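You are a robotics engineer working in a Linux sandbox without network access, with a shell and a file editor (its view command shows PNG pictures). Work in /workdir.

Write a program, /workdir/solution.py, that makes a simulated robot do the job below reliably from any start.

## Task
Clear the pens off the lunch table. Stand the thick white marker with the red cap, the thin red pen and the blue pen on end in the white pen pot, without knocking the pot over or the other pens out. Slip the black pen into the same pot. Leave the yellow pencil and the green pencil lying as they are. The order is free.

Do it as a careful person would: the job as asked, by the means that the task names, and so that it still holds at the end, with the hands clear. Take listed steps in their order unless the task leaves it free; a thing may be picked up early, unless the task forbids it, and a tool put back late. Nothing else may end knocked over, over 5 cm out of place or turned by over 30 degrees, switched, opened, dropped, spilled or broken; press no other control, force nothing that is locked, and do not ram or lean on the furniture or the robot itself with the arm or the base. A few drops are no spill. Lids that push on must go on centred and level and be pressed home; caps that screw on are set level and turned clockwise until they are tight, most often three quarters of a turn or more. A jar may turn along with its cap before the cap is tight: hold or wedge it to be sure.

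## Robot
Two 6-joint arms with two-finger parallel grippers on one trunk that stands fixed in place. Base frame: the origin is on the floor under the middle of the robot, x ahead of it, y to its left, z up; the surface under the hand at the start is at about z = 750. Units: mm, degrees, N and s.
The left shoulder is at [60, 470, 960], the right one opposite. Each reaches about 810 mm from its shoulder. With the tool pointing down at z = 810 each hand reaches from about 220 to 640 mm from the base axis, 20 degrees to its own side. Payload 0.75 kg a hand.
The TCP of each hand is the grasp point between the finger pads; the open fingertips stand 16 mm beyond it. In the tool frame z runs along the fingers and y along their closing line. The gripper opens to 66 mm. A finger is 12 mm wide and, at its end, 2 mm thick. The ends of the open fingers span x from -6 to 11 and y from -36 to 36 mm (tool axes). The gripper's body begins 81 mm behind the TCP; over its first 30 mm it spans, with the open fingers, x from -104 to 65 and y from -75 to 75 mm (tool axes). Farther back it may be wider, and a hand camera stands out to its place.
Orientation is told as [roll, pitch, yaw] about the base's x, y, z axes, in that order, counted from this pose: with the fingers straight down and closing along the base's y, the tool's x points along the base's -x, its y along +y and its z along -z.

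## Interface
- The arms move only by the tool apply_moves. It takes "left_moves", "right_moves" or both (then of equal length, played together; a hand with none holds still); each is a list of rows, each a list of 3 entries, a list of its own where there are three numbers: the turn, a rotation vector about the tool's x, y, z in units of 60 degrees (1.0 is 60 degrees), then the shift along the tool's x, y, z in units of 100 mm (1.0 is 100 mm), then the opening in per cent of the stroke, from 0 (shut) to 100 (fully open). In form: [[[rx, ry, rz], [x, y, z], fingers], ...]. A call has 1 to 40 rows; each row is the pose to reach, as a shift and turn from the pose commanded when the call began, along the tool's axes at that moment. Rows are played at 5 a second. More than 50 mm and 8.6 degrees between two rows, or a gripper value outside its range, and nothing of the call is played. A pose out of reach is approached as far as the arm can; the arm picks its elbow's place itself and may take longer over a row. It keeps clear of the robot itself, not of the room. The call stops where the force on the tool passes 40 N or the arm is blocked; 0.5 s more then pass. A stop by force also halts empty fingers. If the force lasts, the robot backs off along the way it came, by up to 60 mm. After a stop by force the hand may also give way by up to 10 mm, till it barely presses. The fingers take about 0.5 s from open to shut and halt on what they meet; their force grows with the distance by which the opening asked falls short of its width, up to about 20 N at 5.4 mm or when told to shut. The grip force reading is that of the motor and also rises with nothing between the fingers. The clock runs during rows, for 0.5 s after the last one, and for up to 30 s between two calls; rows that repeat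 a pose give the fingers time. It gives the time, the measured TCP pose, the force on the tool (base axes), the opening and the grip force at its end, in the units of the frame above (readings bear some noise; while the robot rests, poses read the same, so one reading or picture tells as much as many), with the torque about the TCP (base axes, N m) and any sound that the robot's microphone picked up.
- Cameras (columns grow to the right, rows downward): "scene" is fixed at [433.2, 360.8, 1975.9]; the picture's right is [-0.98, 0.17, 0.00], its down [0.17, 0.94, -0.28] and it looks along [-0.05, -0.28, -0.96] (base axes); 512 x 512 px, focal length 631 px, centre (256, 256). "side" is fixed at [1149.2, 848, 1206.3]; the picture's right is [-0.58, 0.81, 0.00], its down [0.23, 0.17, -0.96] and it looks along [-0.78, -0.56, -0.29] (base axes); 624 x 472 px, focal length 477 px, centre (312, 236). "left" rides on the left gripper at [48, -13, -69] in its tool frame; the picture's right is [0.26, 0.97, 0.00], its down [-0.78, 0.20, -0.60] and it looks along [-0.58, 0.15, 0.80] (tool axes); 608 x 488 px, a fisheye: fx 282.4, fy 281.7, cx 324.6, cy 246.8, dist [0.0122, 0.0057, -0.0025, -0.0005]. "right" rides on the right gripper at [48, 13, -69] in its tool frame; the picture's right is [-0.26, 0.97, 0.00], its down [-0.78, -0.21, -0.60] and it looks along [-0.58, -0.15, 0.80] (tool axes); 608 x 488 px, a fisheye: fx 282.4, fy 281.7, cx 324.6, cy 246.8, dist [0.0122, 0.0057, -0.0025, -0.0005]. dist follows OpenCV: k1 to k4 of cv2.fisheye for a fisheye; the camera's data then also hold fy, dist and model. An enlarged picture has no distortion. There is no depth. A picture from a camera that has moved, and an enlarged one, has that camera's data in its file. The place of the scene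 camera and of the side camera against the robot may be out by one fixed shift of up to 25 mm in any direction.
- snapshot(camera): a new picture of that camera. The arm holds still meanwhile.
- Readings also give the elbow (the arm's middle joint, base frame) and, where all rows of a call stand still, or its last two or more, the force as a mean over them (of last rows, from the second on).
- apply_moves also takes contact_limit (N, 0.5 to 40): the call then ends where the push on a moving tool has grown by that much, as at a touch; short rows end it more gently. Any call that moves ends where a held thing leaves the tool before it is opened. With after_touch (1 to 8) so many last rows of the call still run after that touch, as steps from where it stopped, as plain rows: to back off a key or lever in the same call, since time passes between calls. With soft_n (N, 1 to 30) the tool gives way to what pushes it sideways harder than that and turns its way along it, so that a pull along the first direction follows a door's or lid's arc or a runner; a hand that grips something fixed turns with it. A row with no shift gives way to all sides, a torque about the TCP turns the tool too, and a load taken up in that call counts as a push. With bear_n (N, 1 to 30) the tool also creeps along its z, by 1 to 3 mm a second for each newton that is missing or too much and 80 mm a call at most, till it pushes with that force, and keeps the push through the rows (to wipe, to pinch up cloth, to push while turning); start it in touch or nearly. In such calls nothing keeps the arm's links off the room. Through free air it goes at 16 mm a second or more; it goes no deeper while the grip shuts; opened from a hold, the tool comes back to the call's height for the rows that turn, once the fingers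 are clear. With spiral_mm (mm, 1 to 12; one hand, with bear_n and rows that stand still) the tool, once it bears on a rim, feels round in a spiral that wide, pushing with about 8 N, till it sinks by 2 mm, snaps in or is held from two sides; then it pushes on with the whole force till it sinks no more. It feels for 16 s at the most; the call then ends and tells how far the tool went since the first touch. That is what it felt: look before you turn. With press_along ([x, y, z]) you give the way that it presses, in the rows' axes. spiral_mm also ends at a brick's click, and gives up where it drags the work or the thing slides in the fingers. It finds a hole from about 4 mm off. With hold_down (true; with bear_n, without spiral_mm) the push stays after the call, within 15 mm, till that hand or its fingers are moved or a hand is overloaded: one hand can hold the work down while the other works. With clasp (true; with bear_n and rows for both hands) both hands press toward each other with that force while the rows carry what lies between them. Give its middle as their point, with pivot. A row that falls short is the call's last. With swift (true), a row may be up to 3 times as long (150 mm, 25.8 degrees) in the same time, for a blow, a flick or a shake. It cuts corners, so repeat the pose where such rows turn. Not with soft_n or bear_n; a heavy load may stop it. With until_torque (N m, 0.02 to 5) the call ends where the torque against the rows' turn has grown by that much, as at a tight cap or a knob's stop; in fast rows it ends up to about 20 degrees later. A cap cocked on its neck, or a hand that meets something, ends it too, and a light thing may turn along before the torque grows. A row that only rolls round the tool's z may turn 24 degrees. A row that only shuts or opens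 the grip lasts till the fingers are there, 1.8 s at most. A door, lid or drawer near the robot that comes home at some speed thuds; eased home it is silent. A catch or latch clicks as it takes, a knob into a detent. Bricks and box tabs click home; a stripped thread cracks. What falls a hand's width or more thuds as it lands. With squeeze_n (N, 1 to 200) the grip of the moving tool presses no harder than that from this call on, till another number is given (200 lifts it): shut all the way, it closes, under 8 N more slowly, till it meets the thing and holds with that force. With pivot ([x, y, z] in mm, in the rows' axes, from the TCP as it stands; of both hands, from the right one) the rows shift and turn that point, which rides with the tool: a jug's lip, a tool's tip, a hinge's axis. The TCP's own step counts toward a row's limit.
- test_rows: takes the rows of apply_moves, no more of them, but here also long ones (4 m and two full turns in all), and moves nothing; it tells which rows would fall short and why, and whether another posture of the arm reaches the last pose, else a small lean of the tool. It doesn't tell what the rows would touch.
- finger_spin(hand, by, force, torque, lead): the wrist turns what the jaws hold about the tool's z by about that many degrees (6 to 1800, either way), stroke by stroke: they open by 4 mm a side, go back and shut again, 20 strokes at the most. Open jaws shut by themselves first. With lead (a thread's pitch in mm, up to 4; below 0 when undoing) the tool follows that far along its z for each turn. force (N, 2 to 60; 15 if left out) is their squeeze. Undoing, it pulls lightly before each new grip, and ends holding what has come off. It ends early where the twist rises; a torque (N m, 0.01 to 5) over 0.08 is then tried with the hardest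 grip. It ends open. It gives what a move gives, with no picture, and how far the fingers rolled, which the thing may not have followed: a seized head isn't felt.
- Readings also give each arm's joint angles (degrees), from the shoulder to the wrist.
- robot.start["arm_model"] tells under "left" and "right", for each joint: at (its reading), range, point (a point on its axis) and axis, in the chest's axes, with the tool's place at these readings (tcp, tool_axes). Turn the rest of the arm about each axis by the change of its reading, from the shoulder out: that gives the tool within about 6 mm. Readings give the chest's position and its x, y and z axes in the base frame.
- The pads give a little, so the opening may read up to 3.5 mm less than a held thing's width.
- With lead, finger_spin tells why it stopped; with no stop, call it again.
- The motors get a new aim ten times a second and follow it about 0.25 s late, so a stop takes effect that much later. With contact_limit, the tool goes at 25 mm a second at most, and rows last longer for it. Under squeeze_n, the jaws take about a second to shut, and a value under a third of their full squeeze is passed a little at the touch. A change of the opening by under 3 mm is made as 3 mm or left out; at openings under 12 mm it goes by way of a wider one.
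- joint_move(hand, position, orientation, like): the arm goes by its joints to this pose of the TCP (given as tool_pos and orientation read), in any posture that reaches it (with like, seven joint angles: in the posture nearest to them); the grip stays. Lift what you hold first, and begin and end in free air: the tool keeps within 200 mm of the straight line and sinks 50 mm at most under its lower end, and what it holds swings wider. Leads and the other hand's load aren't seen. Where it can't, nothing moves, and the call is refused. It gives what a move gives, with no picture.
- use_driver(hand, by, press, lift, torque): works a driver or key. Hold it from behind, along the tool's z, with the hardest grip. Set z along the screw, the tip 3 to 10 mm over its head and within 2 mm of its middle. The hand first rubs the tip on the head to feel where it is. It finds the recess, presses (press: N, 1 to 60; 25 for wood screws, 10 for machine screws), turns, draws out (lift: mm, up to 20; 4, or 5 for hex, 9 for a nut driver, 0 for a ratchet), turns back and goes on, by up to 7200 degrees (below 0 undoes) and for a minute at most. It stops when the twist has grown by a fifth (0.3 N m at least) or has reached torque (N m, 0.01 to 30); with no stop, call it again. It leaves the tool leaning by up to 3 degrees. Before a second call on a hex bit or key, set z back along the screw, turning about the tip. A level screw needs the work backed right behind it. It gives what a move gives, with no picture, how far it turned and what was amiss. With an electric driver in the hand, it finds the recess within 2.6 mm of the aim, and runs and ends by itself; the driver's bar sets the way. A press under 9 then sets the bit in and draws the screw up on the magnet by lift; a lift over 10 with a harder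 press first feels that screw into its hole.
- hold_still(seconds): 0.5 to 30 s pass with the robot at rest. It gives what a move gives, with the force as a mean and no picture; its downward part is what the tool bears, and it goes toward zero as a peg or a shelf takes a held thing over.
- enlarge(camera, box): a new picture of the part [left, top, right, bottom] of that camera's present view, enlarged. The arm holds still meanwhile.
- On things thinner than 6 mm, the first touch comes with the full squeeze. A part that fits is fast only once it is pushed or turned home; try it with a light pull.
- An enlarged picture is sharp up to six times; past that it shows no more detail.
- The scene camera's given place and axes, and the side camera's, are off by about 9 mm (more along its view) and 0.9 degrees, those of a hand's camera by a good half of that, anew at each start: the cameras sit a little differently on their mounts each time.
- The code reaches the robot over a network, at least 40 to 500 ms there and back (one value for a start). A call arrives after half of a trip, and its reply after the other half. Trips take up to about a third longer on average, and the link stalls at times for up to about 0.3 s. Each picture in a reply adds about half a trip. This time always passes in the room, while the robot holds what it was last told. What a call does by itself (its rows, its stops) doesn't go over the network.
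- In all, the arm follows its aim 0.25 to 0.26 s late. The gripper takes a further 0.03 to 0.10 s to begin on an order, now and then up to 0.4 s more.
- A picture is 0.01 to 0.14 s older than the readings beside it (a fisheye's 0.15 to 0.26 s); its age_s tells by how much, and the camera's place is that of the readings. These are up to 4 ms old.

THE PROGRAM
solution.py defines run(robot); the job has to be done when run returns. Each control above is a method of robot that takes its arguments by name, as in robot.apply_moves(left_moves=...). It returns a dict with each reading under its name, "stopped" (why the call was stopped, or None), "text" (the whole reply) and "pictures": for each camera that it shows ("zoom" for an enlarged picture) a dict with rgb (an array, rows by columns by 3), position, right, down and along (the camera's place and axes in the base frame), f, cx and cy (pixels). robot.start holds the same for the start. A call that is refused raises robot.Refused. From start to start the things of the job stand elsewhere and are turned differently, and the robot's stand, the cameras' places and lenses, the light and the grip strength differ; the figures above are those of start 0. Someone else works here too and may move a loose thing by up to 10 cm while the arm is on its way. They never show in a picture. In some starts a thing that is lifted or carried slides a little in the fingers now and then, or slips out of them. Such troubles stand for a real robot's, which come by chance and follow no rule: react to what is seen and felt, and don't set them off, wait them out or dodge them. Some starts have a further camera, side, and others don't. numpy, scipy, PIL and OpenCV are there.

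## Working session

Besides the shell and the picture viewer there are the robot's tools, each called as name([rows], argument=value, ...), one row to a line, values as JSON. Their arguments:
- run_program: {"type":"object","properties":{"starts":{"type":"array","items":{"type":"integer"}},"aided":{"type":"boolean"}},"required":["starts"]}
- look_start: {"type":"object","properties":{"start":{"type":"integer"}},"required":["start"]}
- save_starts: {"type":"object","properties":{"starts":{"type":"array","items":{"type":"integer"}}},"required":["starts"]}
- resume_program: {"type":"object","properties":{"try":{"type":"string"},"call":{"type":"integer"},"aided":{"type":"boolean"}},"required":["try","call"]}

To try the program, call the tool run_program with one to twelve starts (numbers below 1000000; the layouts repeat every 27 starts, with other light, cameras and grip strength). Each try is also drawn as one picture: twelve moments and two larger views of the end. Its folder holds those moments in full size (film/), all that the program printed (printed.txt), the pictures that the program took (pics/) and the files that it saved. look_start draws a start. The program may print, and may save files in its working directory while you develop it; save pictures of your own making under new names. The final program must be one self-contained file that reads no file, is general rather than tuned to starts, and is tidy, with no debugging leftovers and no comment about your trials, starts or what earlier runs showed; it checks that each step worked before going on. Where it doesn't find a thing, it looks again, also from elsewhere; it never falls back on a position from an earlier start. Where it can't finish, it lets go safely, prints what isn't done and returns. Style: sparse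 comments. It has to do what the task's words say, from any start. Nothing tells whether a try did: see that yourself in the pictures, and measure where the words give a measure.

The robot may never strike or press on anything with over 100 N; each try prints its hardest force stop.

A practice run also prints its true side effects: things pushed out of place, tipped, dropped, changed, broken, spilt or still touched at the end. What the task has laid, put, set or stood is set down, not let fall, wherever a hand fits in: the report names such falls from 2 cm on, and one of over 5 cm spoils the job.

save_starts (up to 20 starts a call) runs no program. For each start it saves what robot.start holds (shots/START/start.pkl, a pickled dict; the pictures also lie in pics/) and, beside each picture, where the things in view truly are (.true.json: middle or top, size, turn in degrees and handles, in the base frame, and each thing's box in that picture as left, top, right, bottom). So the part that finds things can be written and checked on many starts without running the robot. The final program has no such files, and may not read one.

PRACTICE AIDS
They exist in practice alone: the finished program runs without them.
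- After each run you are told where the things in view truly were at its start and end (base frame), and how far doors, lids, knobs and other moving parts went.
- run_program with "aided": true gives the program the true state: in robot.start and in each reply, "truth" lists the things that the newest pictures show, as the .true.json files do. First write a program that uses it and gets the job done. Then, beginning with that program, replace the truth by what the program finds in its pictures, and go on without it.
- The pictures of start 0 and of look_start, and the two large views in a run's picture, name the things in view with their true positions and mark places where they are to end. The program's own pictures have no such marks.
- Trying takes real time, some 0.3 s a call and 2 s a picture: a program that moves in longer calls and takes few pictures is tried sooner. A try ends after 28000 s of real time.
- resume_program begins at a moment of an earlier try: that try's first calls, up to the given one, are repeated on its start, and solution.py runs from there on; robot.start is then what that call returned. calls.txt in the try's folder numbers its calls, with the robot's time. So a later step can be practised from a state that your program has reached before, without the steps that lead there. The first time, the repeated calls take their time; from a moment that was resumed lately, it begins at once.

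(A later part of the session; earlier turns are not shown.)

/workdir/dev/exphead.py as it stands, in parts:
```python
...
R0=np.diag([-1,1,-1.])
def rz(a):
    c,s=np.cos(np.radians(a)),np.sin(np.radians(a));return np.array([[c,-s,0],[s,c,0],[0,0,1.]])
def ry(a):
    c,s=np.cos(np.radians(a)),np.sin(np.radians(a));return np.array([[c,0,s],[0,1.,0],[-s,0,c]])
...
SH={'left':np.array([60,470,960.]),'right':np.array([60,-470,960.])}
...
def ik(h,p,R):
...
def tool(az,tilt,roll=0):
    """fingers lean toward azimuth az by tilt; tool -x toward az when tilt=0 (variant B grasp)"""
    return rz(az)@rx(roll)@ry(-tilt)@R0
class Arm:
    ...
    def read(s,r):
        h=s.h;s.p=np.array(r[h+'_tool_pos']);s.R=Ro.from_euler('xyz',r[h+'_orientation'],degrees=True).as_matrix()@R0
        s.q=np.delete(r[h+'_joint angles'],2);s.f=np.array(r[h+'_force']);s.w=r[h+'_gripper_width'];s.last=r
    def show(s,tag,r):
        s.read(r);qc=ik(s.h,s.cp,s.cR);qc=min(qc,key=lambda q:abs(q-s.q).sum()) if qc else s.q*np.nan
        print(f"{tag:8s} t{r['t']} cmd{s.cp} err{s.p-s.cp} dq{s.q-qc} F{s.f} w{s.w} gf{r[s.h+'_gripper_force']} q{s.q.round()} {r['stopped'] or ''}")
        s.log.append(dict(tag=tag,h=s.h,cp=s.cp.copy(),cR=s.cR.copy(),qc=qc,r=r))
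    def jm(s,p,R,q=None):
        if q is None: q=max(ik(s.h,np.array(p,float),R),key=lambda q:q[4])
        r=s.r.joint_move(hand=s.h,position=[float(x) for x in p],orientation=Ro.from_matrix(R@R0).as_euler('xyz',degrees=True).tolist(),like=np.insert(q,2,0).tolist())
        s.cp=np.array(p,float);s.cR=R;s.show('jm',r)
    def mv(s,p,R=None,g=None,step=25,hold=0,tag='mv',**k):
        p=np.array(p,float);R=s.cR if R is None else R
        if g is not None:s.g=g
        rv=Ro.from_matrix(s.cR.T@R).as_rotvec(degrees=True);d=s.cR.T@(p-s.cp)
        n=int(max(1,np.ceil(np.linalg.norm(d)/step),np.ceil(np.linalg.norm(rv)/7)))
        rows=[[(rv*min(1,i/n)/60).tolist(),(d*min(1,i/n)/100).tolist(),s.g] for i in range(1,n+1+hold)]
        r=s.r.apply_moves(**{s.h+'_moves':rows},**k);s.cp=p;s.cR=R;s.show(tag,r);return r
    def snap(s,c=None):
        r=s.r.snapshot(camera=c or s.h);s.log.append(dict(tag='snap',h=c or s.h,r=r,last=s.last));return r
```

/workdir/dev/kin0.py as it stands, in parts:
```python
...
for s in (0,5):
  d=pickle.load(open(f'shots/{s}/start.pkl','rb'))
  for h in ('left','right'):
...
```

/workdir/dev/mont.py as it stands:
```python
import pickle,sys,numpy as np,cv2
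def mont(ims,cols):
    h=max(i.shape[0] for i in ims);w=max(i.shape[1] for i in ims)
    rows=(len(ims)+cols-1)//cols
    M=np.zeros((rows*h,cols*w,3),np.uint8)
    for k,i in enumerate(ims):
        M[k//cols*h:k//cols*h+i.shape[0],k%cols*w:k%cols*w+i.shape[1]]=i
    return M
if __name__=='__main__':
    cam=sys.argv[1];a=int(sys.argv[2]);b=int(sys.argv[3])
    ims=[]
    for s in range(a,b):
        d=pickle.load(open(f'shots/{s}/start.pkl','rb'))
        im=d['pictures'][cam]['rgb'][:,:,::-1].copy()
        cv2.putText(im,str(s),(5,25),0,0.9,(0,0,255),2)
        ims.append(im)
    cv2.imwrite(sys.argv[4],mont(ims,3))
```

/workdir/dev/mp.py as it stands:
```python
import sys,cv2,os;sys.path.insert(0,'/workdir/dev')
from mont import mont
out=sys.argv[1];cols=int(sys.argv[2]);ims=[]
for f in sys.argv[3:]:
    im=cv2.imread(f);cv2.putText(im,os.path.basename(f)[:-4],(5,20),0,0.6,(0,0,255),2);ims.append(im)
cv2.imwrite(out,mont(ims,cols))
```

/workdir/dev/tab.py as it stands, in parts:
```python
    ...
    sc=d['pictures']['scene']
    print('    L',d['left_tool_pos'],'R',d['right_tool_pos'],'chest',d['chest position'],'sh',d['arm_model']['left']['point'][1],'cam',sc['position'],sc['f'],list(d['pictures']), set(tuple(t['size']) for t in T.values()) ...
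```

View /workdir/dev/m0.png

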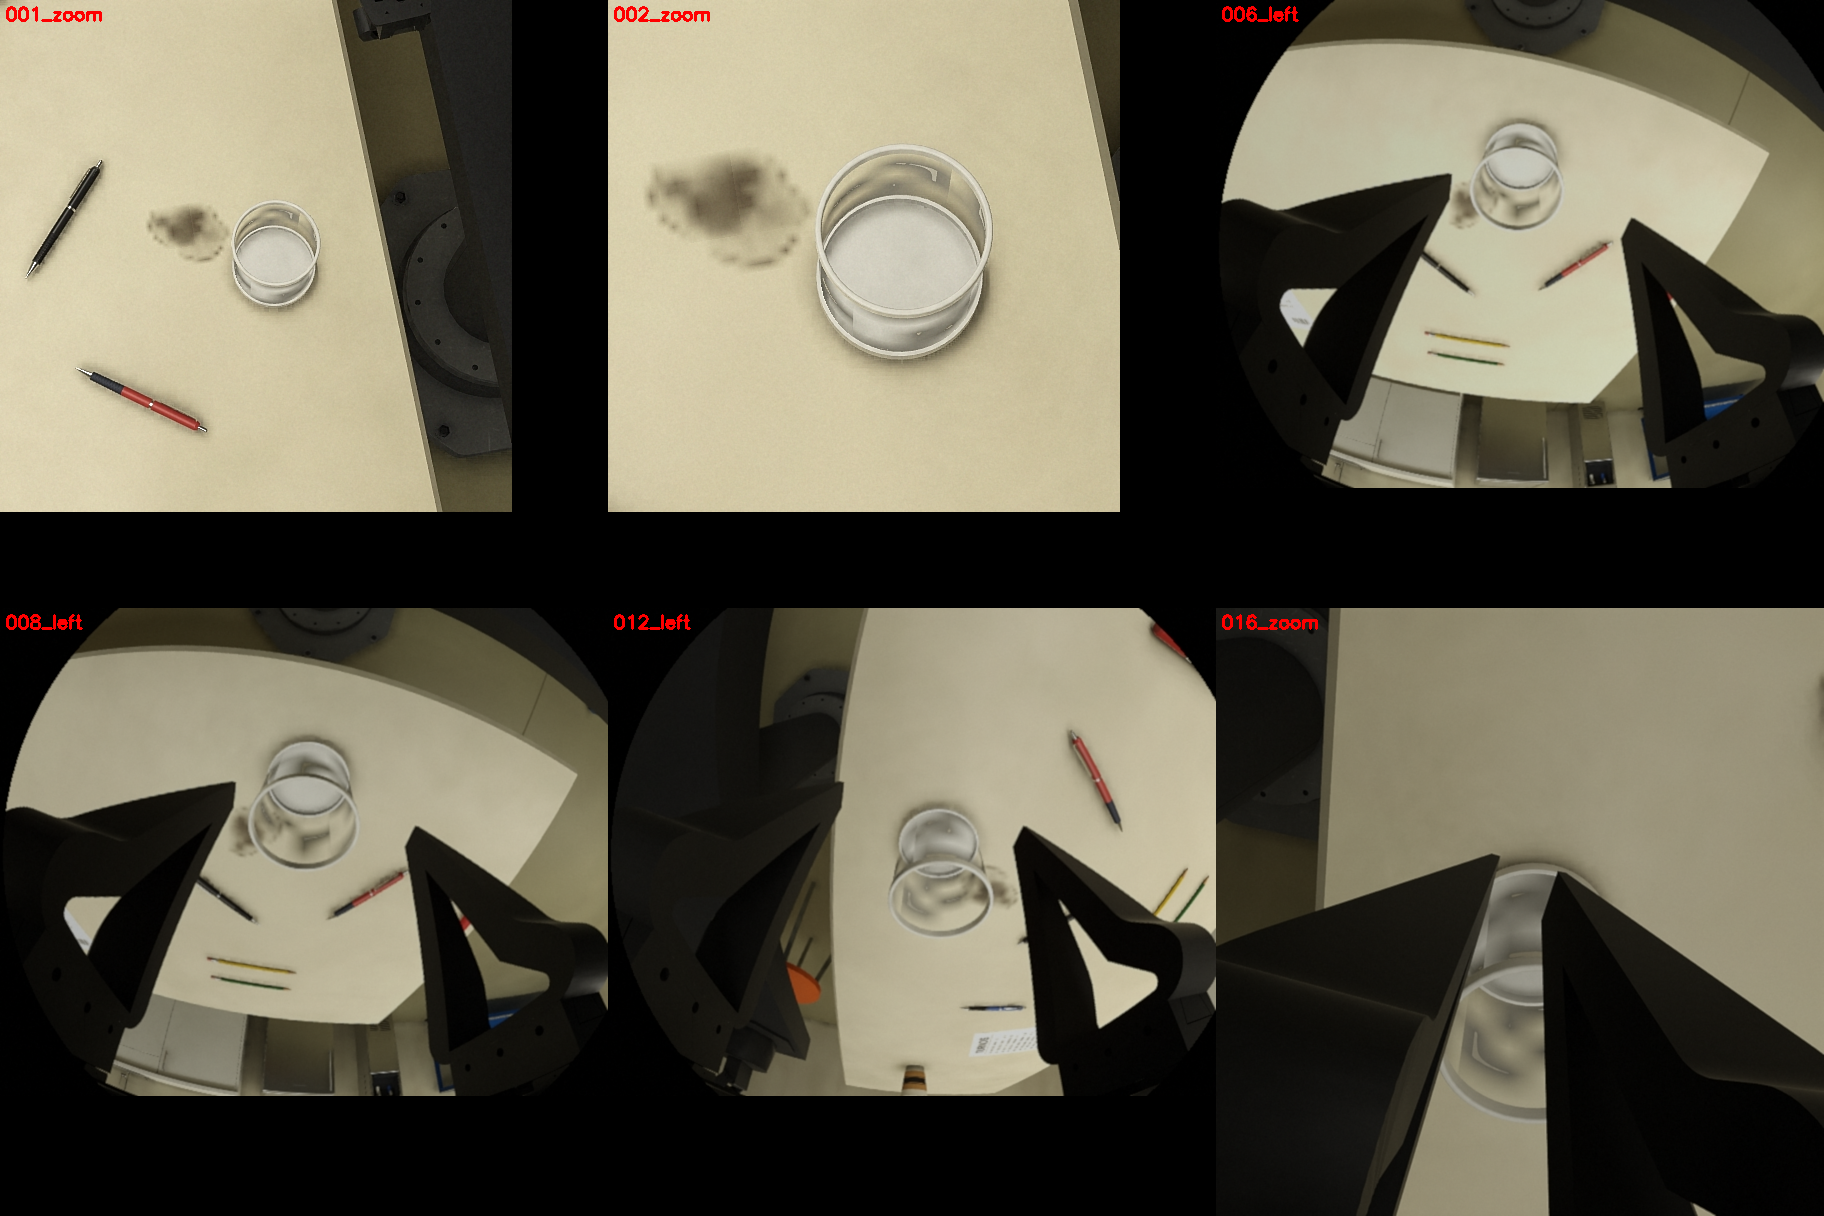

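View /workdir/dev/m1.png

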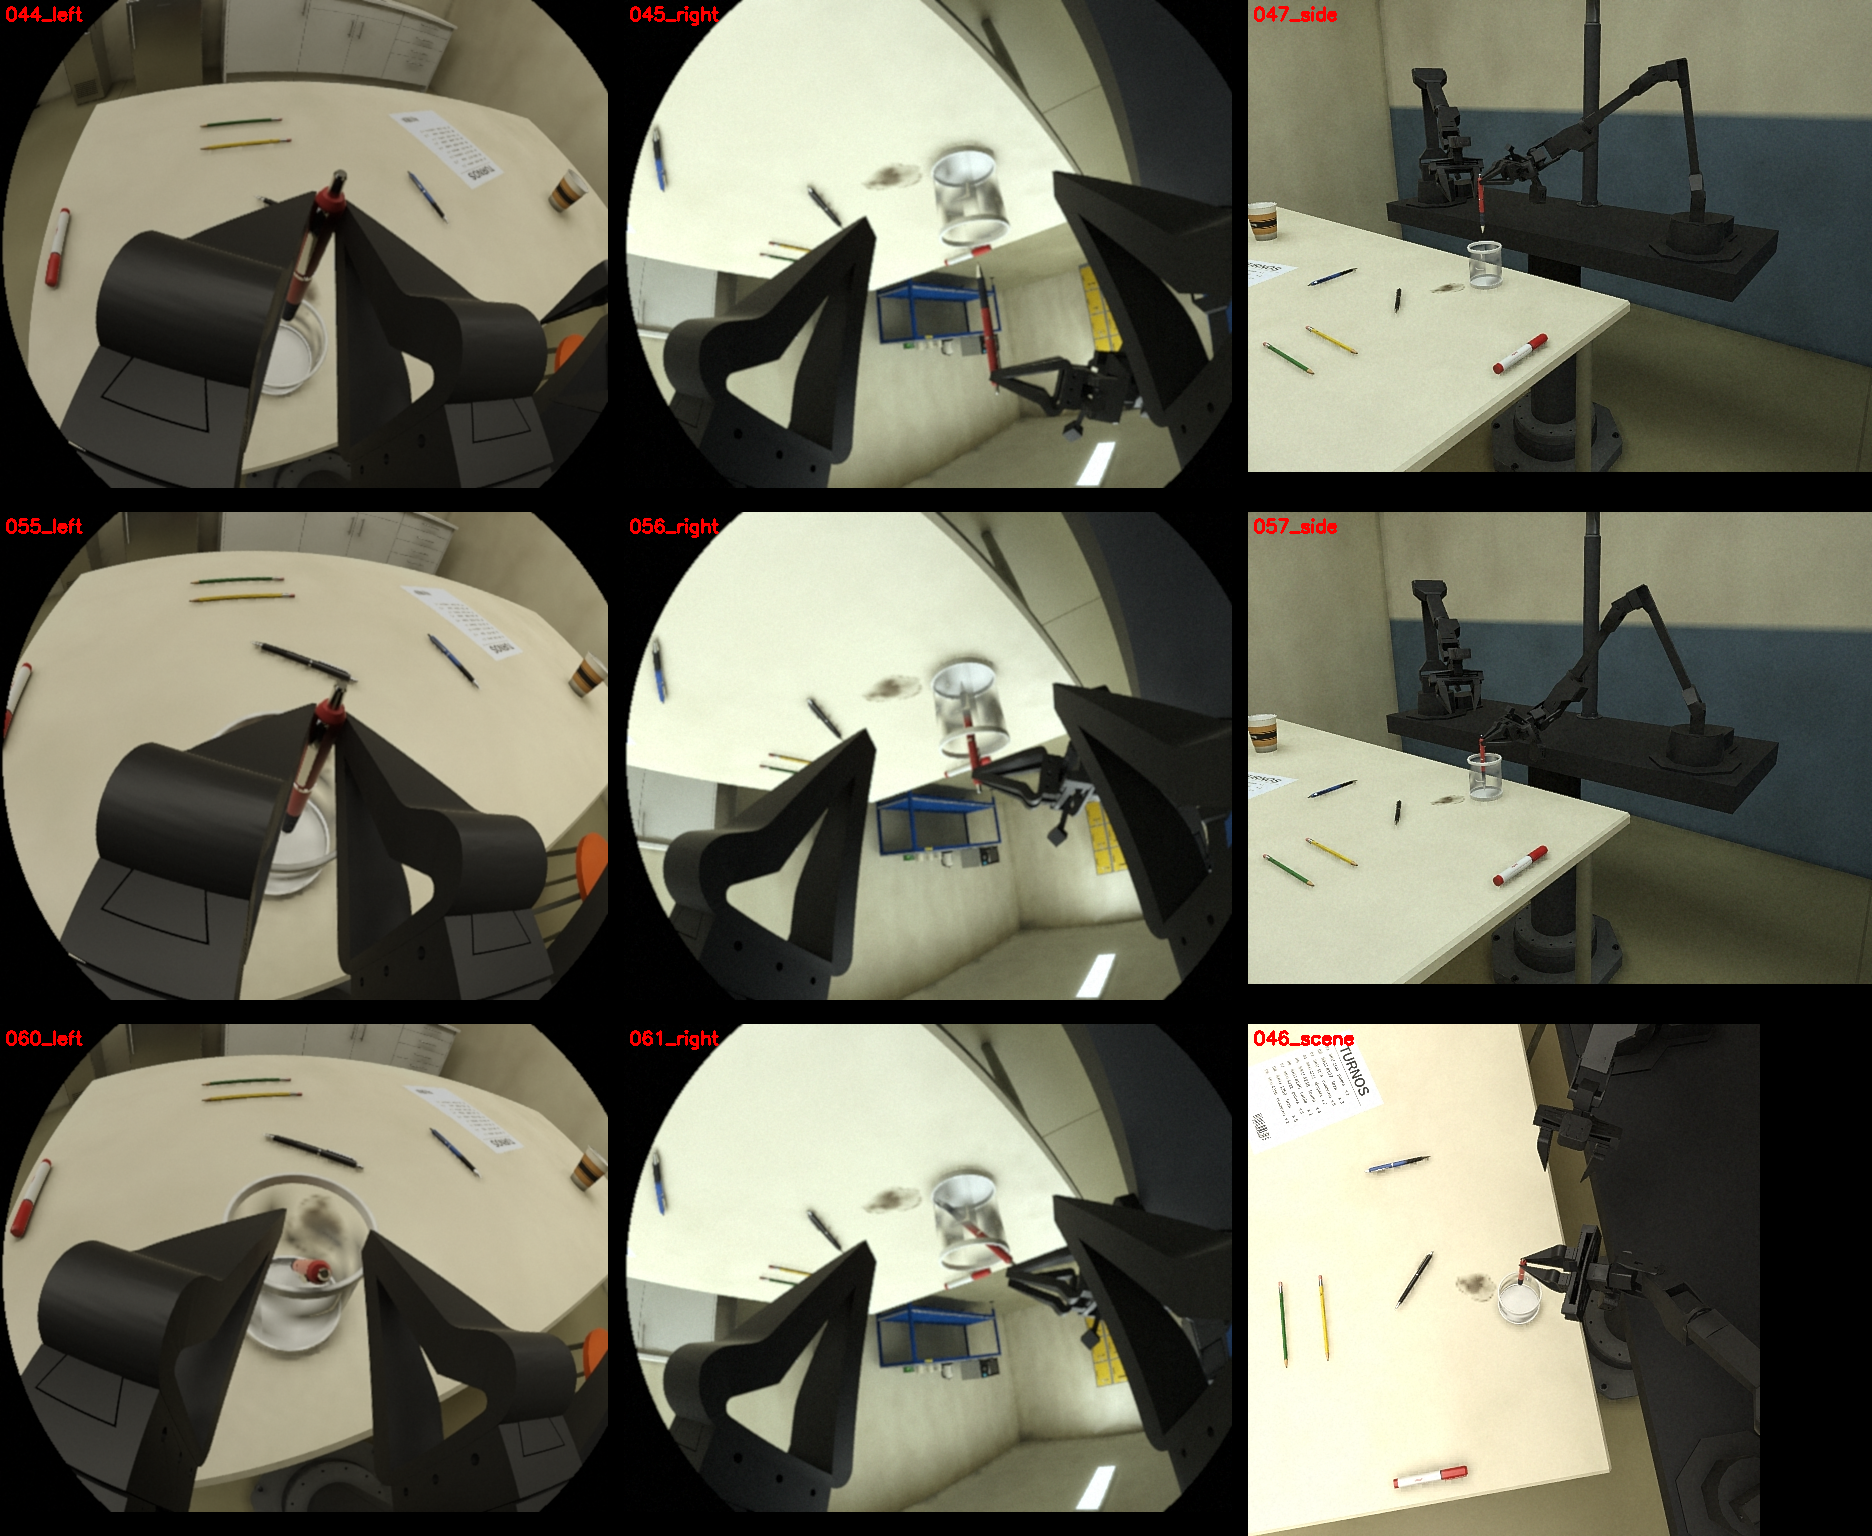

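```bash
cd /workdir; A=runs/006_start0/pics; B=runs/006_start25/pics; ls $B/*.png | xargs -n1 basename | tr '\n' ' '; BB=($(ls $B/*_left.png)); python3 dev/mp.py dev/m0.png 3 $A/011_left.png $A/034_left.png $A/037_left.png ${BB[3]} ${BB[6]} ${BB[7]}
```

```text
000_left.png 000_right.png 000_scene.png 000_side.png 002_right.png 005_left.png 007_left.png 012_left.png 018_left.png 023_left.png 030_left.png 036_left.png 038_left.png 046_left.png 047_right.png 048_scene.png 049_side.png 057_left.png 058_right.png 059_side.png 063_left.png 064_right.png 065_side.png 
```

View /workdir/dev/m0.png

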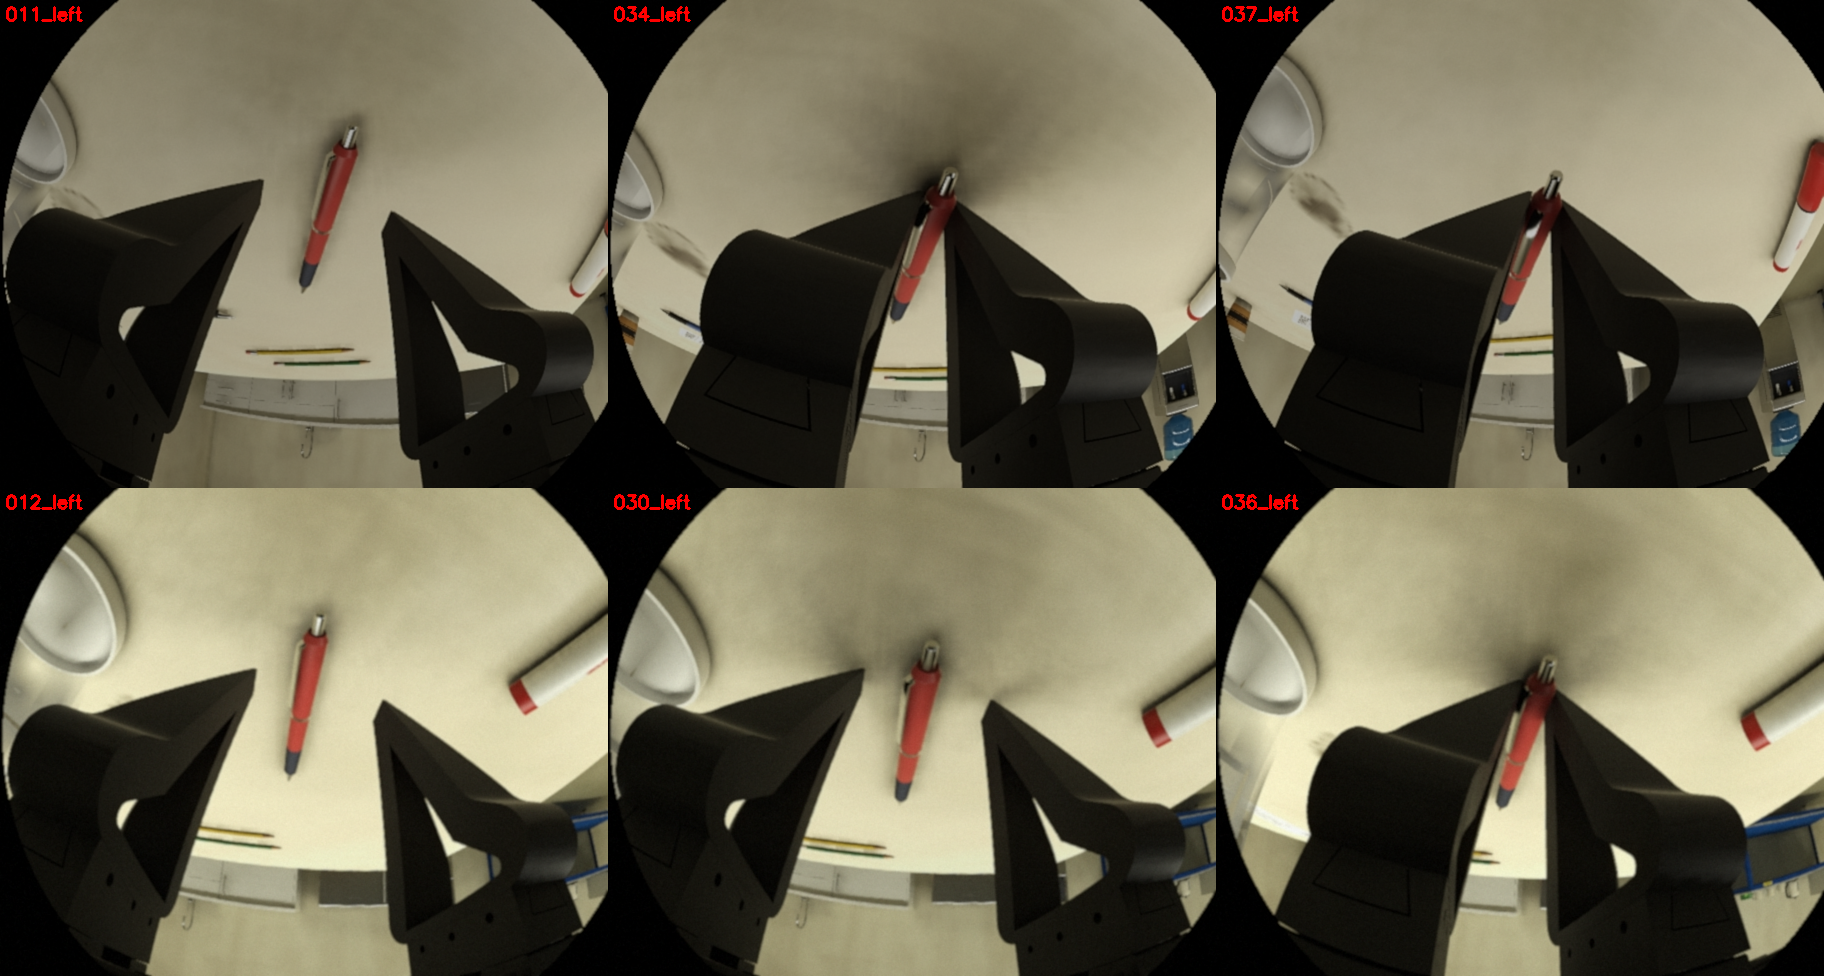

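```bash
cd /workdir; python3 - <<'E'
s=open('dev/exphead.py').read()
s=s.replace("s.cp=p;s.cR=R;s.show(tag,r);return r","""s.cp=p;s.cR=R;s.show(tag,r)
        if r['stopped'] and 'now the measured' in r['stopped']: s.cp=s.p.copy();s.cR=s.R.copy()
        return r""")
open('dev/exphead.py','w').write(s)
E
cp dev/exphead.py solution.py; cat >> solution.py <<'E'
def run(robot):
    log=[];L=Arm(robot,'left',log);Rr=Arm(robot,'right',log)
    try:
        L.jm([250,470,1050],R0)
        T=robot.start['truth']
        pen=min([t for t in T if t['name']=='pen'],key=lambda t:t['centre'][1])
        A=Rr
        def now():
            T=A.snap().get('truth');return min([t for t in T if t['name']=='pen'],key=lambda t:np.linalg.norm(np.array(t['centre'])-pen['centre']))
        for al,sq,off in[(20,200,48),(0,200,48),(20,10,48),(30,200,48),(30,10,48),(10,200,48),(20,200,-40),(20,10,-40),(30,200,-40),(20,200,48)]:
            c=np.array(pen['centre']);az=pen['yaw']
            if rz(az)[:,0]@(c-SH['right'])<0: az+=180
            u=rz(az)[:,0];R=tool(az,al);g=c-u*off;g[2]=755;tcp=g-R[:,2]*12-R[:,0]*3
            if not ik('right',tcp+[0,0,70],R): print('RES unreachable');continue
            A.jm(tcp+[0,0,70],R);A.mv(tcp+[0,0,14],g=55)
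            A.mv(A.cp+[0,0,-28],step=2,contact_limit=4,tag='touch');zt=A.p[2]
            A.mv(A.cp,g=0,squeeze_n=sq,tag='shut');w=A.w;gf=A.last['right_gripper_force']
            r=A.mv(A.cp+[0,0,50],step=10,tag='lift');p2=now()
            print('RES',al,sq,off,'tipend' if abs((az-pen['yaw'])%360)>90 else 'clipend','zt',round(zt-tcp[2],1),'w',w,A.w,'gf',gf,'lost' if r['stopped'] else 'ok',p2['foot_top_z'],pen['tilt'],p2['tilt'])
            A.mv([A.cp[0],A.cp[1],zt+2],step=10);A.mv(A.cp,g=55);A.mv(A.cp+[0,0,60]);pen=now()
        if 'side' in robot.start['pictures']:
            sc=robot.start['pictures']['side'];A=L;Rr.jm([250,-470,1050],R0)
            p=np.array([420,150,980.]);v=sc['position']-p;az=np.degrees(np.arctan2(v[1],v[0]));el=np.degrees(np.arcsin(v[2]/np.linalg.norm(v)))
            for R in (rz(az)@ry(-el)@rz(-90)@R0,rz(az)@ry(-el)@R0):
                L.jm(p,R);L.mv(L.cp,g=15)
                d=p+[0,0,70]-sc['position'];uu=np.array([sc['cx']+sc['f']*(d@sc['right'])/(d@sc['along']),sc['cy']+sc['f']*(d@sc['down'])/(d@sc['along'])]);w=sc['f']*140/np.linalg.norm(d)
                r=robot.enlarge(camera='side',box=[int(uu[0]-w),int(uu[1]-w),int(uu[0]+w),int(uu[1]+w)]);log.append(dict(tag='shape',r=r,last=L.last))
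    finally:
        pickle.dump(log,open('log.pkl','wb'))
E
```

```text
(no output)
```

run_program(starts=[0,7,22], aided=true)

```text
start 0: the program ran to its end; ended at 132 s after 108 calls; force stops 0; side effects: none; picture: runs/007_start0/film.png
truly, at the start (base frame, mm): marker pen middle [582.0, 354.0, 759.0], turned -179.0 degrees; pot of pens top [367.0, 58.0, 754.0], turned 0.0 degrees; pen middle [515.0, 165.0, 755.0], turned -35.0 degrees; pen middle [566.0, -284.0, 755.0], turned -175.0 degrees; pen middle [566.0, -26.0, 755.0], turned 50.0 degrees; pen pot middle [367.0, 58.0, 799.0], turned 0.0 degrees
truly, at the end (base frame, mm): marker pen middle [582.0, 354.0, 759.0], turned -179.0 degrees; pot of pens top [367.0, 58.0, 754.0], turned 0.0 degrees; pen middle [515.0, 165.0, 755.0], turned -35.0 degrees; pen middle [601.0, -249.0, 754.0], turned -170.0 degrees; pen middle [566.0, -26.0, 755.0], turned 50.0 degrees; pen pot middle [367.0, 58.0, 799.0], turned 0.0 degrees; pencil middle [750.0, 19.0, 754.0], turned 90.0 degrees
-2.3] F[-7.7 -2.7  4.6] w35.9 gf0.0 q[ 24.  46.  74. -15.  33.  27.] 
mv       t111.0 cmd[ 632.3 -250.5  835.5] err[-5.9 -2.9  2.9] dq[-0.1 -0.4 -0.7  1.5  3.7 -1.7] F[ 2.1  1.4 -8. ] w35.9 gf0.0 q[ 24.  42.  73. -13.  40.  24.] 
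jm       t112.5 cmd[ 549.2 -258.9  837.3] err[ -3.5  -3.1 -24.4] dq[-0.2  2.9 -0.4 -0.   0.3 -0. ] F[15.   6.3 -6.7] w35.9 gf0.0 q[25. 35. 88. -9. 40. 24.] 
mv       t113.8 cmd[ 549.2 -258.9  781.3] err[-1.3 -1.3 -2. ] dq[-0.1  0.3 -0.4  0.3  0.8 -0.3] F[3.3 1.3 5.6] w35.9 gf0.0 q[ 26.  39.  90. -11.  33.  26.] 
touch    t116.2 cmd[ 549.2 -258.9  753.3] err[-1.2 -1.  13.6] dq[-0.2 -1.7 -0.2  1.3  2.5 -1.5] F[-1.1  0.7  1.5] w35.5 gf0.0 q[ 25.  40.  90. -11.  32.  26.] stopped in row 9 (right hand): the force on the tool changed by as much as was asked; the commanded pose now lies on the row's line, as far along as the tool got
shut     t117.3 cmd[ 549.2 -258.9  753.3] err[-0.7 -2.  13.7] dq[-0.2 -1.7 -0.2  0.8  2.5 -0.9] F[-2.5 -1.9  0.5] w8.2 gf19.9 q[ 25.  40.  90. -11.  32.  26.] 
lift     t119.0 cmd[ 549.2 -258.9  803.3] err[-6.4 -4.2 -2.5] dq[-0.1  0.  -0.2  0.6  2.5 -0.6] F[-0.3  0.3 -9.6] w8.2 gf19.7 q[ 26.  36.  90. -10.  38.  24.] 
RES 20 200 48 tipend zt -0.4 w 8.2 8.2 gf 19.9 ok [779.0, 796.0] 54 54
mv       t120.8 cmd[ 549.2 -258.9  768.9] err[ 1.8 -0.  23.1] dq[-0.2 -2.5 -0.6  1.1  3.  -1.3] F[1.2 0.4 6. ] w8.2 gf20.6 q[ 25.  38.  90. -10.  34.  25.] 
mv       t121.9 cmd[ 549.2 -258.9  768.9] err[ 2.1  0.2 22.7] dq[-0.2 -2.5 -0.5  1.1  2.8 -1.2] F[1.5 1.6 6.2] w36.0 gf0.1 q[ 25.  38.  90. -10.  34.  25.] 
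mv       t123.2 cmd[ 549.2 -258.9  828.9] err[-5.2 -2.8 -2.2] dq[-0.1  0.2 -0.5  0.7  2.5 -0.7] F[ 1.2  0.3 -9.5] w36.0 gf0.1 q[26. 34. 89. -9. 41. 23.] 
jm       t125.6 cmd[ 250. -470. 1050.] err[ 3.3  0.3 -3.2] dq[ 0.3  1.3 -0.3 -0.2 -0.1  0.4] F[11.7  1.6  4. ] w36.0 gf0.0 q[  0. -31. 121.  -0.  91.   0.] 
jm       t127.6 cmd[420. 150. 980.] err[-3.1  3.5 -5.6] dq[-0.1 -0.   1.1  0.1  0.2 -0.2] F[-12.7  12.8  -1.3] w66.0 gf0.0 q[ 47.  25.  72. -13.  84.   2.] 
mv       t128.7 cmd[420. 150. 980.] err[-1.6  2.3 -5.2] dq[-0.   0.2  0.7 -0.   0.1 -0.2] F[-7.7  9.2 -1.1] w10.4 gf0.0 q[ 47.  25.  71. -13.  84.   2.] 
jm       t131.0 cmd[420. 150. 980.] err[-0.9  0.6 -5.2] dq[-0.   0.4  0.4  0.1 -0.  -0.2] F[-2.7  1.5  2.5] w10.4 gf0.1 q[ 47.  26.  71. -13.  84.  92.] 
mv       t131.9 cmd[420. 150. 980.] err[-0.9  0.6 -5.3] dq[-0.   0.5  0.4  0.1 -0.  -0.1] F[-2.8  2.4  2.3] w10.4 gf0.1 q[ 47.  26.  71. -13.  84.  92.]

start 7: the program ran to its end; ended at 151 s after 108 calls; force stops 0; side effects: none; picture: runs/007_start7/film.png
truly, at the start (base frame, mm): marker pen middle [686.0, 238.0, 759.0], turned -66.0 degrees; pot of pens top [476.0, 18.0, 754.0], turned 137.0 degrees; pen middle [504.0, 135.0, 755.0], turned -10.0 degrees; pen middle [510.0, -265.0, 755.0], turned -7.0 degrees; pen middle [471.0, -123.0, 755.0], turned -149.0 degrees; pen pot middle [476.0, 18.0, 799.0], turned 137.0 degrees
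truly, at the end (base frame, mm): marker pen middle [686.0, 238.0, 759.0], turned -66.0 degrees; pot of pens top [476.0, 18.0, 754.0], turned 137.0 degrees; pen middle [504.0, 135.0, 755.0], turned -10.0 degrees; pen middle [531.0, -249.0, 755.0], turned -25.0 degrees; pen middle [471.0, -123.0, 755.0], turned -149.0 degrees; pen pot middle [476.0, 18.0, 799.0], turned 137.0 degrees
-5.7 -4.1 -0.8] w36.1 gf0.0 q[ 31.  40.  88. -39.  41.  82.] 
mv       t127.5 cmd[ 558.7 -266.3  831.9] err[-5.  -4.4  0.4] dq[-0.  -0.2 -0.3  1.4  2.4 -1.7] F[-2.4 -2.6 -8.8] w36.1 gf0.0 q[ 31.  35.  87. -34.  46.  76.] 
jm       t129.0 cmd[ 481.3 -233.2  837.3] err[ -2.   -3.5 -19.4] dq[-0.1  2.5 -0.2 -0.4 -0.2  0. ] F[13.4  8.2 -6. ] w36.1 gf0.1 q[ 36.  32.  95. -24.  48.  76.] 
mv       t130.4 cmd[ 481.3 -233.2  781.3] err[-0.4 -1.  -1.2] dq[-0.1  0.2 -0.2  0.1  0.5 -0.2] F[3.3 3.1 4.4] w36.1 gf0.0 q[ 36.  36.  96. -27.  42.  81.] 
touch    t132.7 cmd[ 481.3 -233.2  753.3] err[-1.2 -1.6 15.9] dq[ 0.  -2.1  0.1  1.1  2.4 -1.4] F[-6.5 -5.4 -1.3] w36.1 gf0.2 q[ 36.  37.  96. -28.  41.  82.] stopped in row 8 (right hand): the force on the tool changed by as much as was asked; the commanded pose now lies on the row's line, as far along as the tool got
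shut     t133.8 cmd[ 481.3 -233.2  753.3] err[-1.5 -1.2 15.9] dq[ 0.  -2.1  0.1  1.3  2.4 -1.6] F[-0.1  0.7  0.7] w11.0 gf33.0 q[ 36.  37.  96. -28.  41.  82.] 
lift     t135.6 cmd[ 481.3 -233.2  803.3] err[-5.  -4.9  2.8] dq[ 0.  -0.5  0.   0.8  2.3 -1.2] F[-1.8 -2.2 -8.2] w11.0 gf33.1 q[ 36.  32.  96. -25.  46.  78.] 
RES 20 200 48 clipend zt 1.9 w 11.0 11.0 gf 33.0 ok [781.0, 802.0] 54 44
mv       t137.6 cmd[ 481.3 -233.2  771.2] err[ 1.2  0.1 23.3] dq[ 0.  -2.8 -0.4  1.3  2.8 -1.9] F[-1.   0.3  5.4] w11.0 gf33.2 q[ 36.  34.  96. -26.  43.  80.] 
mv       t139.3 cmd[ 481.3 -233.2  771.2] err[ 1.1 -0.2 23.1] dq[ 0.  -2.8 -0.4  1.3  2.9 -1.9] F[-4.4 -4.6 -0.5] w36.1 gf0.0 q[ 36.  34.  96. -26.  43.  80.] 
mv       t140.7 cmd[ 481.3 -233.2  831.2] err[-4.8 -5.3  1.7] dq[ 0.  -0.3  0.   0.3  2.2 -0.6] F[-1.1 -1.7 -8.2] w36.1 gf0.0 q[ 36.  30.  95. -24.  50.  76.] 
jm       t143.2 cmd[ 250. -470. 1050.] err[ 3.1  0.3 -2.7] dq[ 0.2  1.2 -0.3 -0.1 -0.1  0.1] F[10.1  2.   5. ] w36.1 gf0.1 q[  0. -31. 121.  -0.  91.   0.] 
jm       t145.3 cmd[420. 150. 980.] err[-3.   3.7 -6.3] dq[-0.3  0.2  0.9  0.4  0.2 -0.3] F[-13.8  13.1  -3.8] w66.0 gf0.0 q[45. 28. 68. -8. 89. 19.] 
mv       t146.5 cmd[420. 150. 980.] err[-1.1  1.8 -6.1] dq[-0.1  0.6  0.2  0.2  0.4 -0.1] F[-6.1  6.8 -0.7] w9.4 gf0.0 q[45. 28. 67. -8. 89. 19.] 
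jm       t149.2 cmd[420. 150. 980.] err[-0.7  0.6 -6.4] dq[-0.1  0.6  0.2  0.2 -0.  -0.5] F[-4.6  4.4  0.2] w9.4 gf0.0 q[ 45.  28.  67.  -8.  89. 108.] 
mv       t150.2 cmd[420. 150. 980.] err[-0.7  0.6 -6.5] dq[-0.1  0.6  0.2  0.2 -0.  -0.4] F[-3.6  3.8 -0.1] w9.4 gf0.1 q[ 45.  28.  67.  -8.  89. 108.]

start 22: the program ran to its end; ended at 147 s after 88 calls; force stops 0; side effects: none; picture: runs/007_start22/film.png
truly, at the start (base frame, mm): marker pen middle [494.0, 260.0, 759.0], turned 110.0 degrees; pot of pens top [498.0, 55.0, 754.0], turned -83.0 degrees; pen middle [606.0, 143.0, 755.0], turned 176.0 degrees; pen middle [598.0, -136.0, 755.0], turned -7.0 degrees; pen middle [473.0, -111.0, 755.0], turned 71.0 degrees; pen pot middle [498.0, 55.0, 799.0], turned -83.0 degrees
truly, at the end (base frame, mm): marker pen middle [494.0, 260.0, 759.0], turned 110.0 degrees; pot of pens top [498.0, 55.0, 754.0], turned -83.0 degrees; pen middle [606.0, 143.0, 755.0], turned 176.0 degrees; pen middle [604.0, -117.0, 756.0], turned 7.0 degrees; pen middle [384.0, -61.0, 755.0], turned 78.0 degrees; pen pot middle [498.0, 55.0, 799.0], turned -83.0 degrees
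9] F[-3.7 -3.2  0.8] w36.1 gf0.1 q[ 35.  61.  44. -19.  50.  38.] 
mv       t117.5 cmd[ 635.4 -125.2  833.5] err[-6.7 -2.5 -6. ] dq[ 0.2  0.4 -0.4  0.4  2.4 -0.7] F[-3.1 -1.9 -8.4] w36.1 gf0.0 q[ 35.  59.  42. -17.  56.  36.] 
jm       t120.0 cmd[ 551.1 -126.   837.3] err[ -4.2  -4.8 -29.6] dq[-0.   3.  -0.3 -0.5  0.3  0.2] F[21.2 16.9 -5.6] w36.1 gf0.0 q[ 38.  49.  63. -13.  54.  38.] 
mv       t121.7 cmd[ 551.1 -126.   781.3] err[-1.9  0.  -2.9] dq[-0.   0.3 -0.2  0.5  0.4 -0.4] F[3.3 2.3 4.7] w36.1 gf0.0 q[ 38.  52.  65. -14.  48.  39.] 
touch    t124.0 cmd[ 551.1 -126.   753.3] err[-3.1 -1.6 14.4] dq[-0.  -1.7  0.2  0.9  2.5 -1.1] F[-4.5 -3.1 -0.8] w36.1 gf0.1 q[ 38.  52.  65. -14.  47.  39.] stopped in row 6 (right hand): the force on the tool changed by as much as was asked; the commanded pose now lies on the row's line, as far along as the tool got
shut     t125.4 cmd[ 551.1 -126.   753.3] err[-3.  -1.4 14.6] dq[-0.  -1.7  0.2  0.9  2.4 -1.1] F[ 5.5  4.4 -0.2] w8.6 gf32.8 q[ 38.  52.  65. -14.  47.  39.] 
lift     t127.5 cmd[ 551.1 -126.   803.3] err[-6.6 -4.6 -3.1] dq[-0.   0.2 -0.1  0.6  2.5 -0.6] F[-3.  -2.9 -9.3] w8.6 gf33.4 q[ 38.  49.  65. -13.  52.  38.] 
RES 20 200 48 clipend zt 0.4 w 8.6 8.6 gf 32.8 ok [778.0, 797.0] 18 35
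mv       t130.1 cmd[ 551.1 -126.   769.7] err[ 0.4  1.7 29.2] dq[ 0.1 -2.9 -0.2  0.9  2.6 -1.1] F[4.9 3.7 5.2] w8.6 gf32.7 q[ 38.  50.  65. -13.  49.  39.] 
mv       t132.0 cmd[ 551.1 -126.   769.7] err[ 0.4  1.7 28.8] dq[ 0.1 -2.9 -0.2  0.8  2.5 -1.1] F[4.1 2.8 0.9] w36.7 gf0.0 q[ 38.  50.  65. -14.  49.  39.] 
mv       t133.7 cmd[ 551.1 -126.   829.7] err[-5.9 -3.4 -2.2] dq[ 0.1  0.2 -0.3  0.6  2.4 -0.6] F[-1.8 -2.5 -9.1] w36.7 gf0.1 q[ 38.  47.  64. -12.  55.  37.] 
jm       t137.2 cmd[ 250. -470. 1050.] err[ 3.3  0.1 -2.9] dq[ 0.3  1.2 -0.3 -0.2 -0.2  0.3] F[9.9 0.8 5.2] w36.7 gf0.0 q[  0. -31. 121.  -0.  91.   0.] 
jm       t139.4 cmd[420. 150. 980.] err[-3.3  3.8 -6.4] dq[-0.1  0.   0.9  0.1  0.3  0.3] F[-10.7   9.5  -2.8] w66.0 gf0.0 q[ 43.  14.  90.  -4.  60. -76.] 
mv       t141.0 cmd[420. 150. 980.] err[-2.1  2.6 -6.3] dq[-0.   0.2  0.7 -0.2  0.  -0.1] F[-9.  10.1 -2.2] w10.4 gf0.0 q[ 43.  14.  90.  -4.  60. -77.] 
jm       t144.2 cmd[420. 150. 980.] err[-1.9  1.8 -6.4] dq[-0.   0.3  0.6  0.   0.1 -0.5] F[-11.3  10.   -3.9] w10.4 gf0.1 q[43. 14. 90. -4. 60. 13.] 
mv       t145.6 cmd[420. 150. 980.] err[-1.7  1.7 -6.2] dq[-0.   0.3  0.5  0.   0.1 -0.5] F[-10.5   8.6  -3.7] w10.4 gf0.1 q[43. 14. 90. -4. 60. 13.]
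```

```bash
cd /workdir; for d in runs/007*; do echo $d; grep RES $d/printed.txt; done; grep -A2 touch runs/007_start7/printed.txt | cut -c1-260 | head -8
```

```text
runs/007_start0
RES 20 200 48 tipend zt -0.2 w 8.2 8.0 gf 19.5 ok [784.0, 796.0] 0 1
RES 0 200 48 tipend zt 3.4 w 8.2 8.2 gf 19.7 ok [784.0, 799.0] 36 36
RES 20 10 48 tipend zt -0.2 w 8.3 8.3 gf 12.4 ok [780.0, 798.0] 36 37
RES 30 200 48 tipend zt 0.6 w 8.2 8.0 gf 20.1 ok [781.0, 799.0] 54 54
RES 30 10 48 tipend zt 0.3 w 8.2 8.2 gf 12.9 ok [781.0, 799.0] 18 54
RES 10 200 48 tipend zt 8.5 w 0.0 0.0 gf 15.5 ok [746.0, 762.0] 54 54
RES 20 200 -40 tipend zt 2.8 w 8.7 8.7 gf 20.1 ok [779.0, 796.0] 54 66
RES 20 10 -40 tipend zt 2.5 w 9.4 8.8 gf 6.6 ok [778.0, 795.0] 54 60
RES 30 200 -40 tipend zt 6.6 w 7.8 7.8 gf 19.6 ok [778.0, 795.0] 36 38
RES 20 200 48 tipend zt -0.4 w 8.2 8.2 gf 19.9 ok [779.0, 796.0] 54 54
runs/007_start22
RES 20 200 48 clipend zt 5.5 w 10.4 10.4 gf 33.4 ok [781.0, 794.0] 0 7
RES 0 200 48 clipend zt 6.8 w 0.0 0.0 gf 23.5 ok [748.0, 761.0] 0 18
RES 20 10 48 clipend zt 0.5 w 12.0 11.7 gf 8.8 ok [777.0, 792.0] 18 17
RES 30 200 48 clipend zt 2.7 w 11.2 11.2 gf 33.1 ok [781.0, 797.0] 18 15
RES 30 10 48 clipend zt 1.1 w 11.7 11.7 gf 8.9 ok [777.0, 792.0] 18 17
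RES 10 200 48 clipend zt -0.4 w 11.2 0.0 gf 33.2 lost [746.0, 762.0] 18 54
RES unreachable
RES unreachable
RES 30 200 -40 clipend zt 4.6 w 8.1 8.1 gf 32.9 ok [772.0, 793.0] 54 54
RES 20 200 48 clipend zt 0.4 w 8.6 8.6 gf 32.8 ok [778.0, 797.0] 18 35
runs/007_start7
RES 20 200 48 clipend zt 1.5 w 8.5 8.5 gf 33.1 ok [784.0, 804.0] 0 50
RES 0 200 48 clipend zt -0.6 w 10.8 10.8 gf 32.8 ok [781.0, 799.0] 54 57
RES 20 10 48 clipend zt 1.7 w 11.3 11.3 gf 13.4 ok [786.0, 797.0] 179 179
RES 30 200 48 clipend zt 3.0 w 8.7 8.7 gf 33.3 ok [785.0, 808.0] 179 147
RES 30 10 48 clipend zt 2.6 w 11.3 11.0 gf 11.2 ok [782.0, 800.0] 54 58
RES 10 200 48 clipend zt 0.6 w 10.8 10.6 gf 33.0 ok [783.0, 798.0] 179 173
RES 20 200 -40 clipend zt 1.9 w 8.1 8.1 gf 33.2 ok [782.0, 800.0] 54 41
RES 20 10 -40 clipend zt 3.9 w 8.5 8.5 gf 18.9 ok [781.0, 800.0] 36 53
RES 30 200 -40 clipend zt 3.0 w 8.1 8.1 gf 32.8 ok [782.0, 800.0] 54 55
RES 20 200 48 clipend zt 1.9 w 11.0 11.0 gf 33.0 ok [781.0, 802.0] 54 44
touch    t7.6 cmd[ 461.1 -259.   753.3] err[-0.6 -0.4 15.5] dq[ 0.2 -2.2 -0.2  2.3  2.8 -2.4] F[-1.6 -1.4  0.1] w36.1 gf0.4 q[ 34.  31. 108. -28.  28.  64.] stopped in row 8 (right hand): the force on the tool changed by as much as was asked; the commanded pos
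shut     t8.9 cmd[ 461.1 -259.   753.3] err[-0.6 -0.5 15.6] dq[ 0.2 -2.2 -0.2  2.3  2.8 -2.4] F[-0.6 -2.   0.4] w8.5 gf33.1 q[ 34.  31. 108. -28.  28.  64.] 
lift     t10.7 cmd[ 461.1 -259.   803.3] err[-4.7 -3.1  3. ] dq[ 0.2 -0.4 -0.6  1.3  2.9 -1.3] F[-2.  -1.8 -9.2] w8.5 gf32.8 q[ 34.  26. 108. -23.  35.  59.] 
--
touch    t21.5 cmd[ 466.6 -269.   753. ] err[-1.1  0.4 13.4] dq[ 0.1 -1.6 -0.4  0.   2.4 -0. ] F[-4.2 -1.1  0. ] w36.6 gf0.0 q[26. 37. 94.  0. 50. 35.] stopped in row 9 (right hand): the force on the tool changed by as much as was asked; the commanded pose now
shut     t22.7 cmd[ 466.6 -269.   753. ] err[-1.1  0.2 13.5] dq[ 0.1 -1.6 -0.4  0.   2.5 -0. ] F[-4.8 -2.1 -0.3] w10.8 gf32.8 q[26. 37. 94.  0. 50. 35.] 
lift     t24.4 cmd[ 466.6 -269.   803. ] err[-5.7 -2.2 -0.2] dq[ 0.1  0.4 -0.5  0.   2.6 -0. ] F[-2.3 -1.7 -8.7] w10.8 gf32.6 q[26. 33. 93.  0. 56. 35.] 
--
```

```bash
cd /workdir; cat > dev/shape.py <<'E'
import pickle,sys,cv2,numpy as np
sys.path.insert(0,'dev');from kin import *;from mont import mont
R0=np.diag([-1,1,-1.])
L=pickle.load(open('runs/007_start22/log.pkl','rb'));ims=[]
for k,e in enumerate([e for e in L if e['tag']=='shape']):
    p=e['r']['pictures']['zoom'];la=e['last'];t=np.array(la['left_tool_pos']);R=Ro.from_euler('xyz',la['left_orientation'],degrees=True).as_matrix()@R0
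    a,z=np.meshgrid(np.arange(-130,130,.33),np.arange(-230,60,.33))
    P=t+a[...,None]*R[:,k]+z[...,None]*R[:,2]-p['position']
    u=p['cx']+p['f']*(P@p['right'])/(P@p['along']);v=p['cy']+p['f']*(P@p['down'])/(P@p['along'])
    im=cv2.remap(p['rgb'][:,:,::-1],u.astype('f4'),v.astype('f4'),1);im=(255*(im/255)**.5).astype('u1')
    for g in range(-120,130,20): x=int((g+130)/.33);cv2.line(im,(x,0),(x,900),(0,200,255) if g else (0,0,255),1);cv2.putText(im,str(g),(x+2,12),0,.4,(0,0,255),1)
    for g in range(-220,60,20): y=int((g+230)/.33);cv2.line(im,(0,y),(900,y),(0,200,255) if g else (0,0,255),1);cv2.putText(im,str(g),(2,y-2),0,.4,(0,0,255),1)
    ims.append(im)
cv2.imwrite('dev/m0.png',mont(ims,2))
# shelf corner from scene pictures
for s,pts in((1,[(118,247),(36,412)]),(7,[(383,206),(5,195)]),(26,[(365,163),(0,197)])):
    p=pickle.load(open(f'shots/{s}/start.pkl','rb'))['pictures']['scene']
    for u,v in pts:
        d=p['along']+p['right']*(u-p['cx'])/p['f']+p['down']*(v-p['cy'])/p['f']
        print(s,(p['position']+d*(833-p['position'][2])/d[2]).round(),(p['position']+d*(783-p['position'][2])/d[2]).round())
E
python3 dev/shape.py
```

```text
1 [162. 607. 833.] [170. 627. 783.]
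1 [-258.  601.  833.] [-268.  621.  783.]
7 [217. 606. 833.] [187. 624. 783.]
7 [ 223. -569.  833.] [ 194. -608.  783.]
26 [177. 613. 833.] [155. 630. 783.]
26 [ 172. -468.  833.] [ 150. -500.  783.]
```

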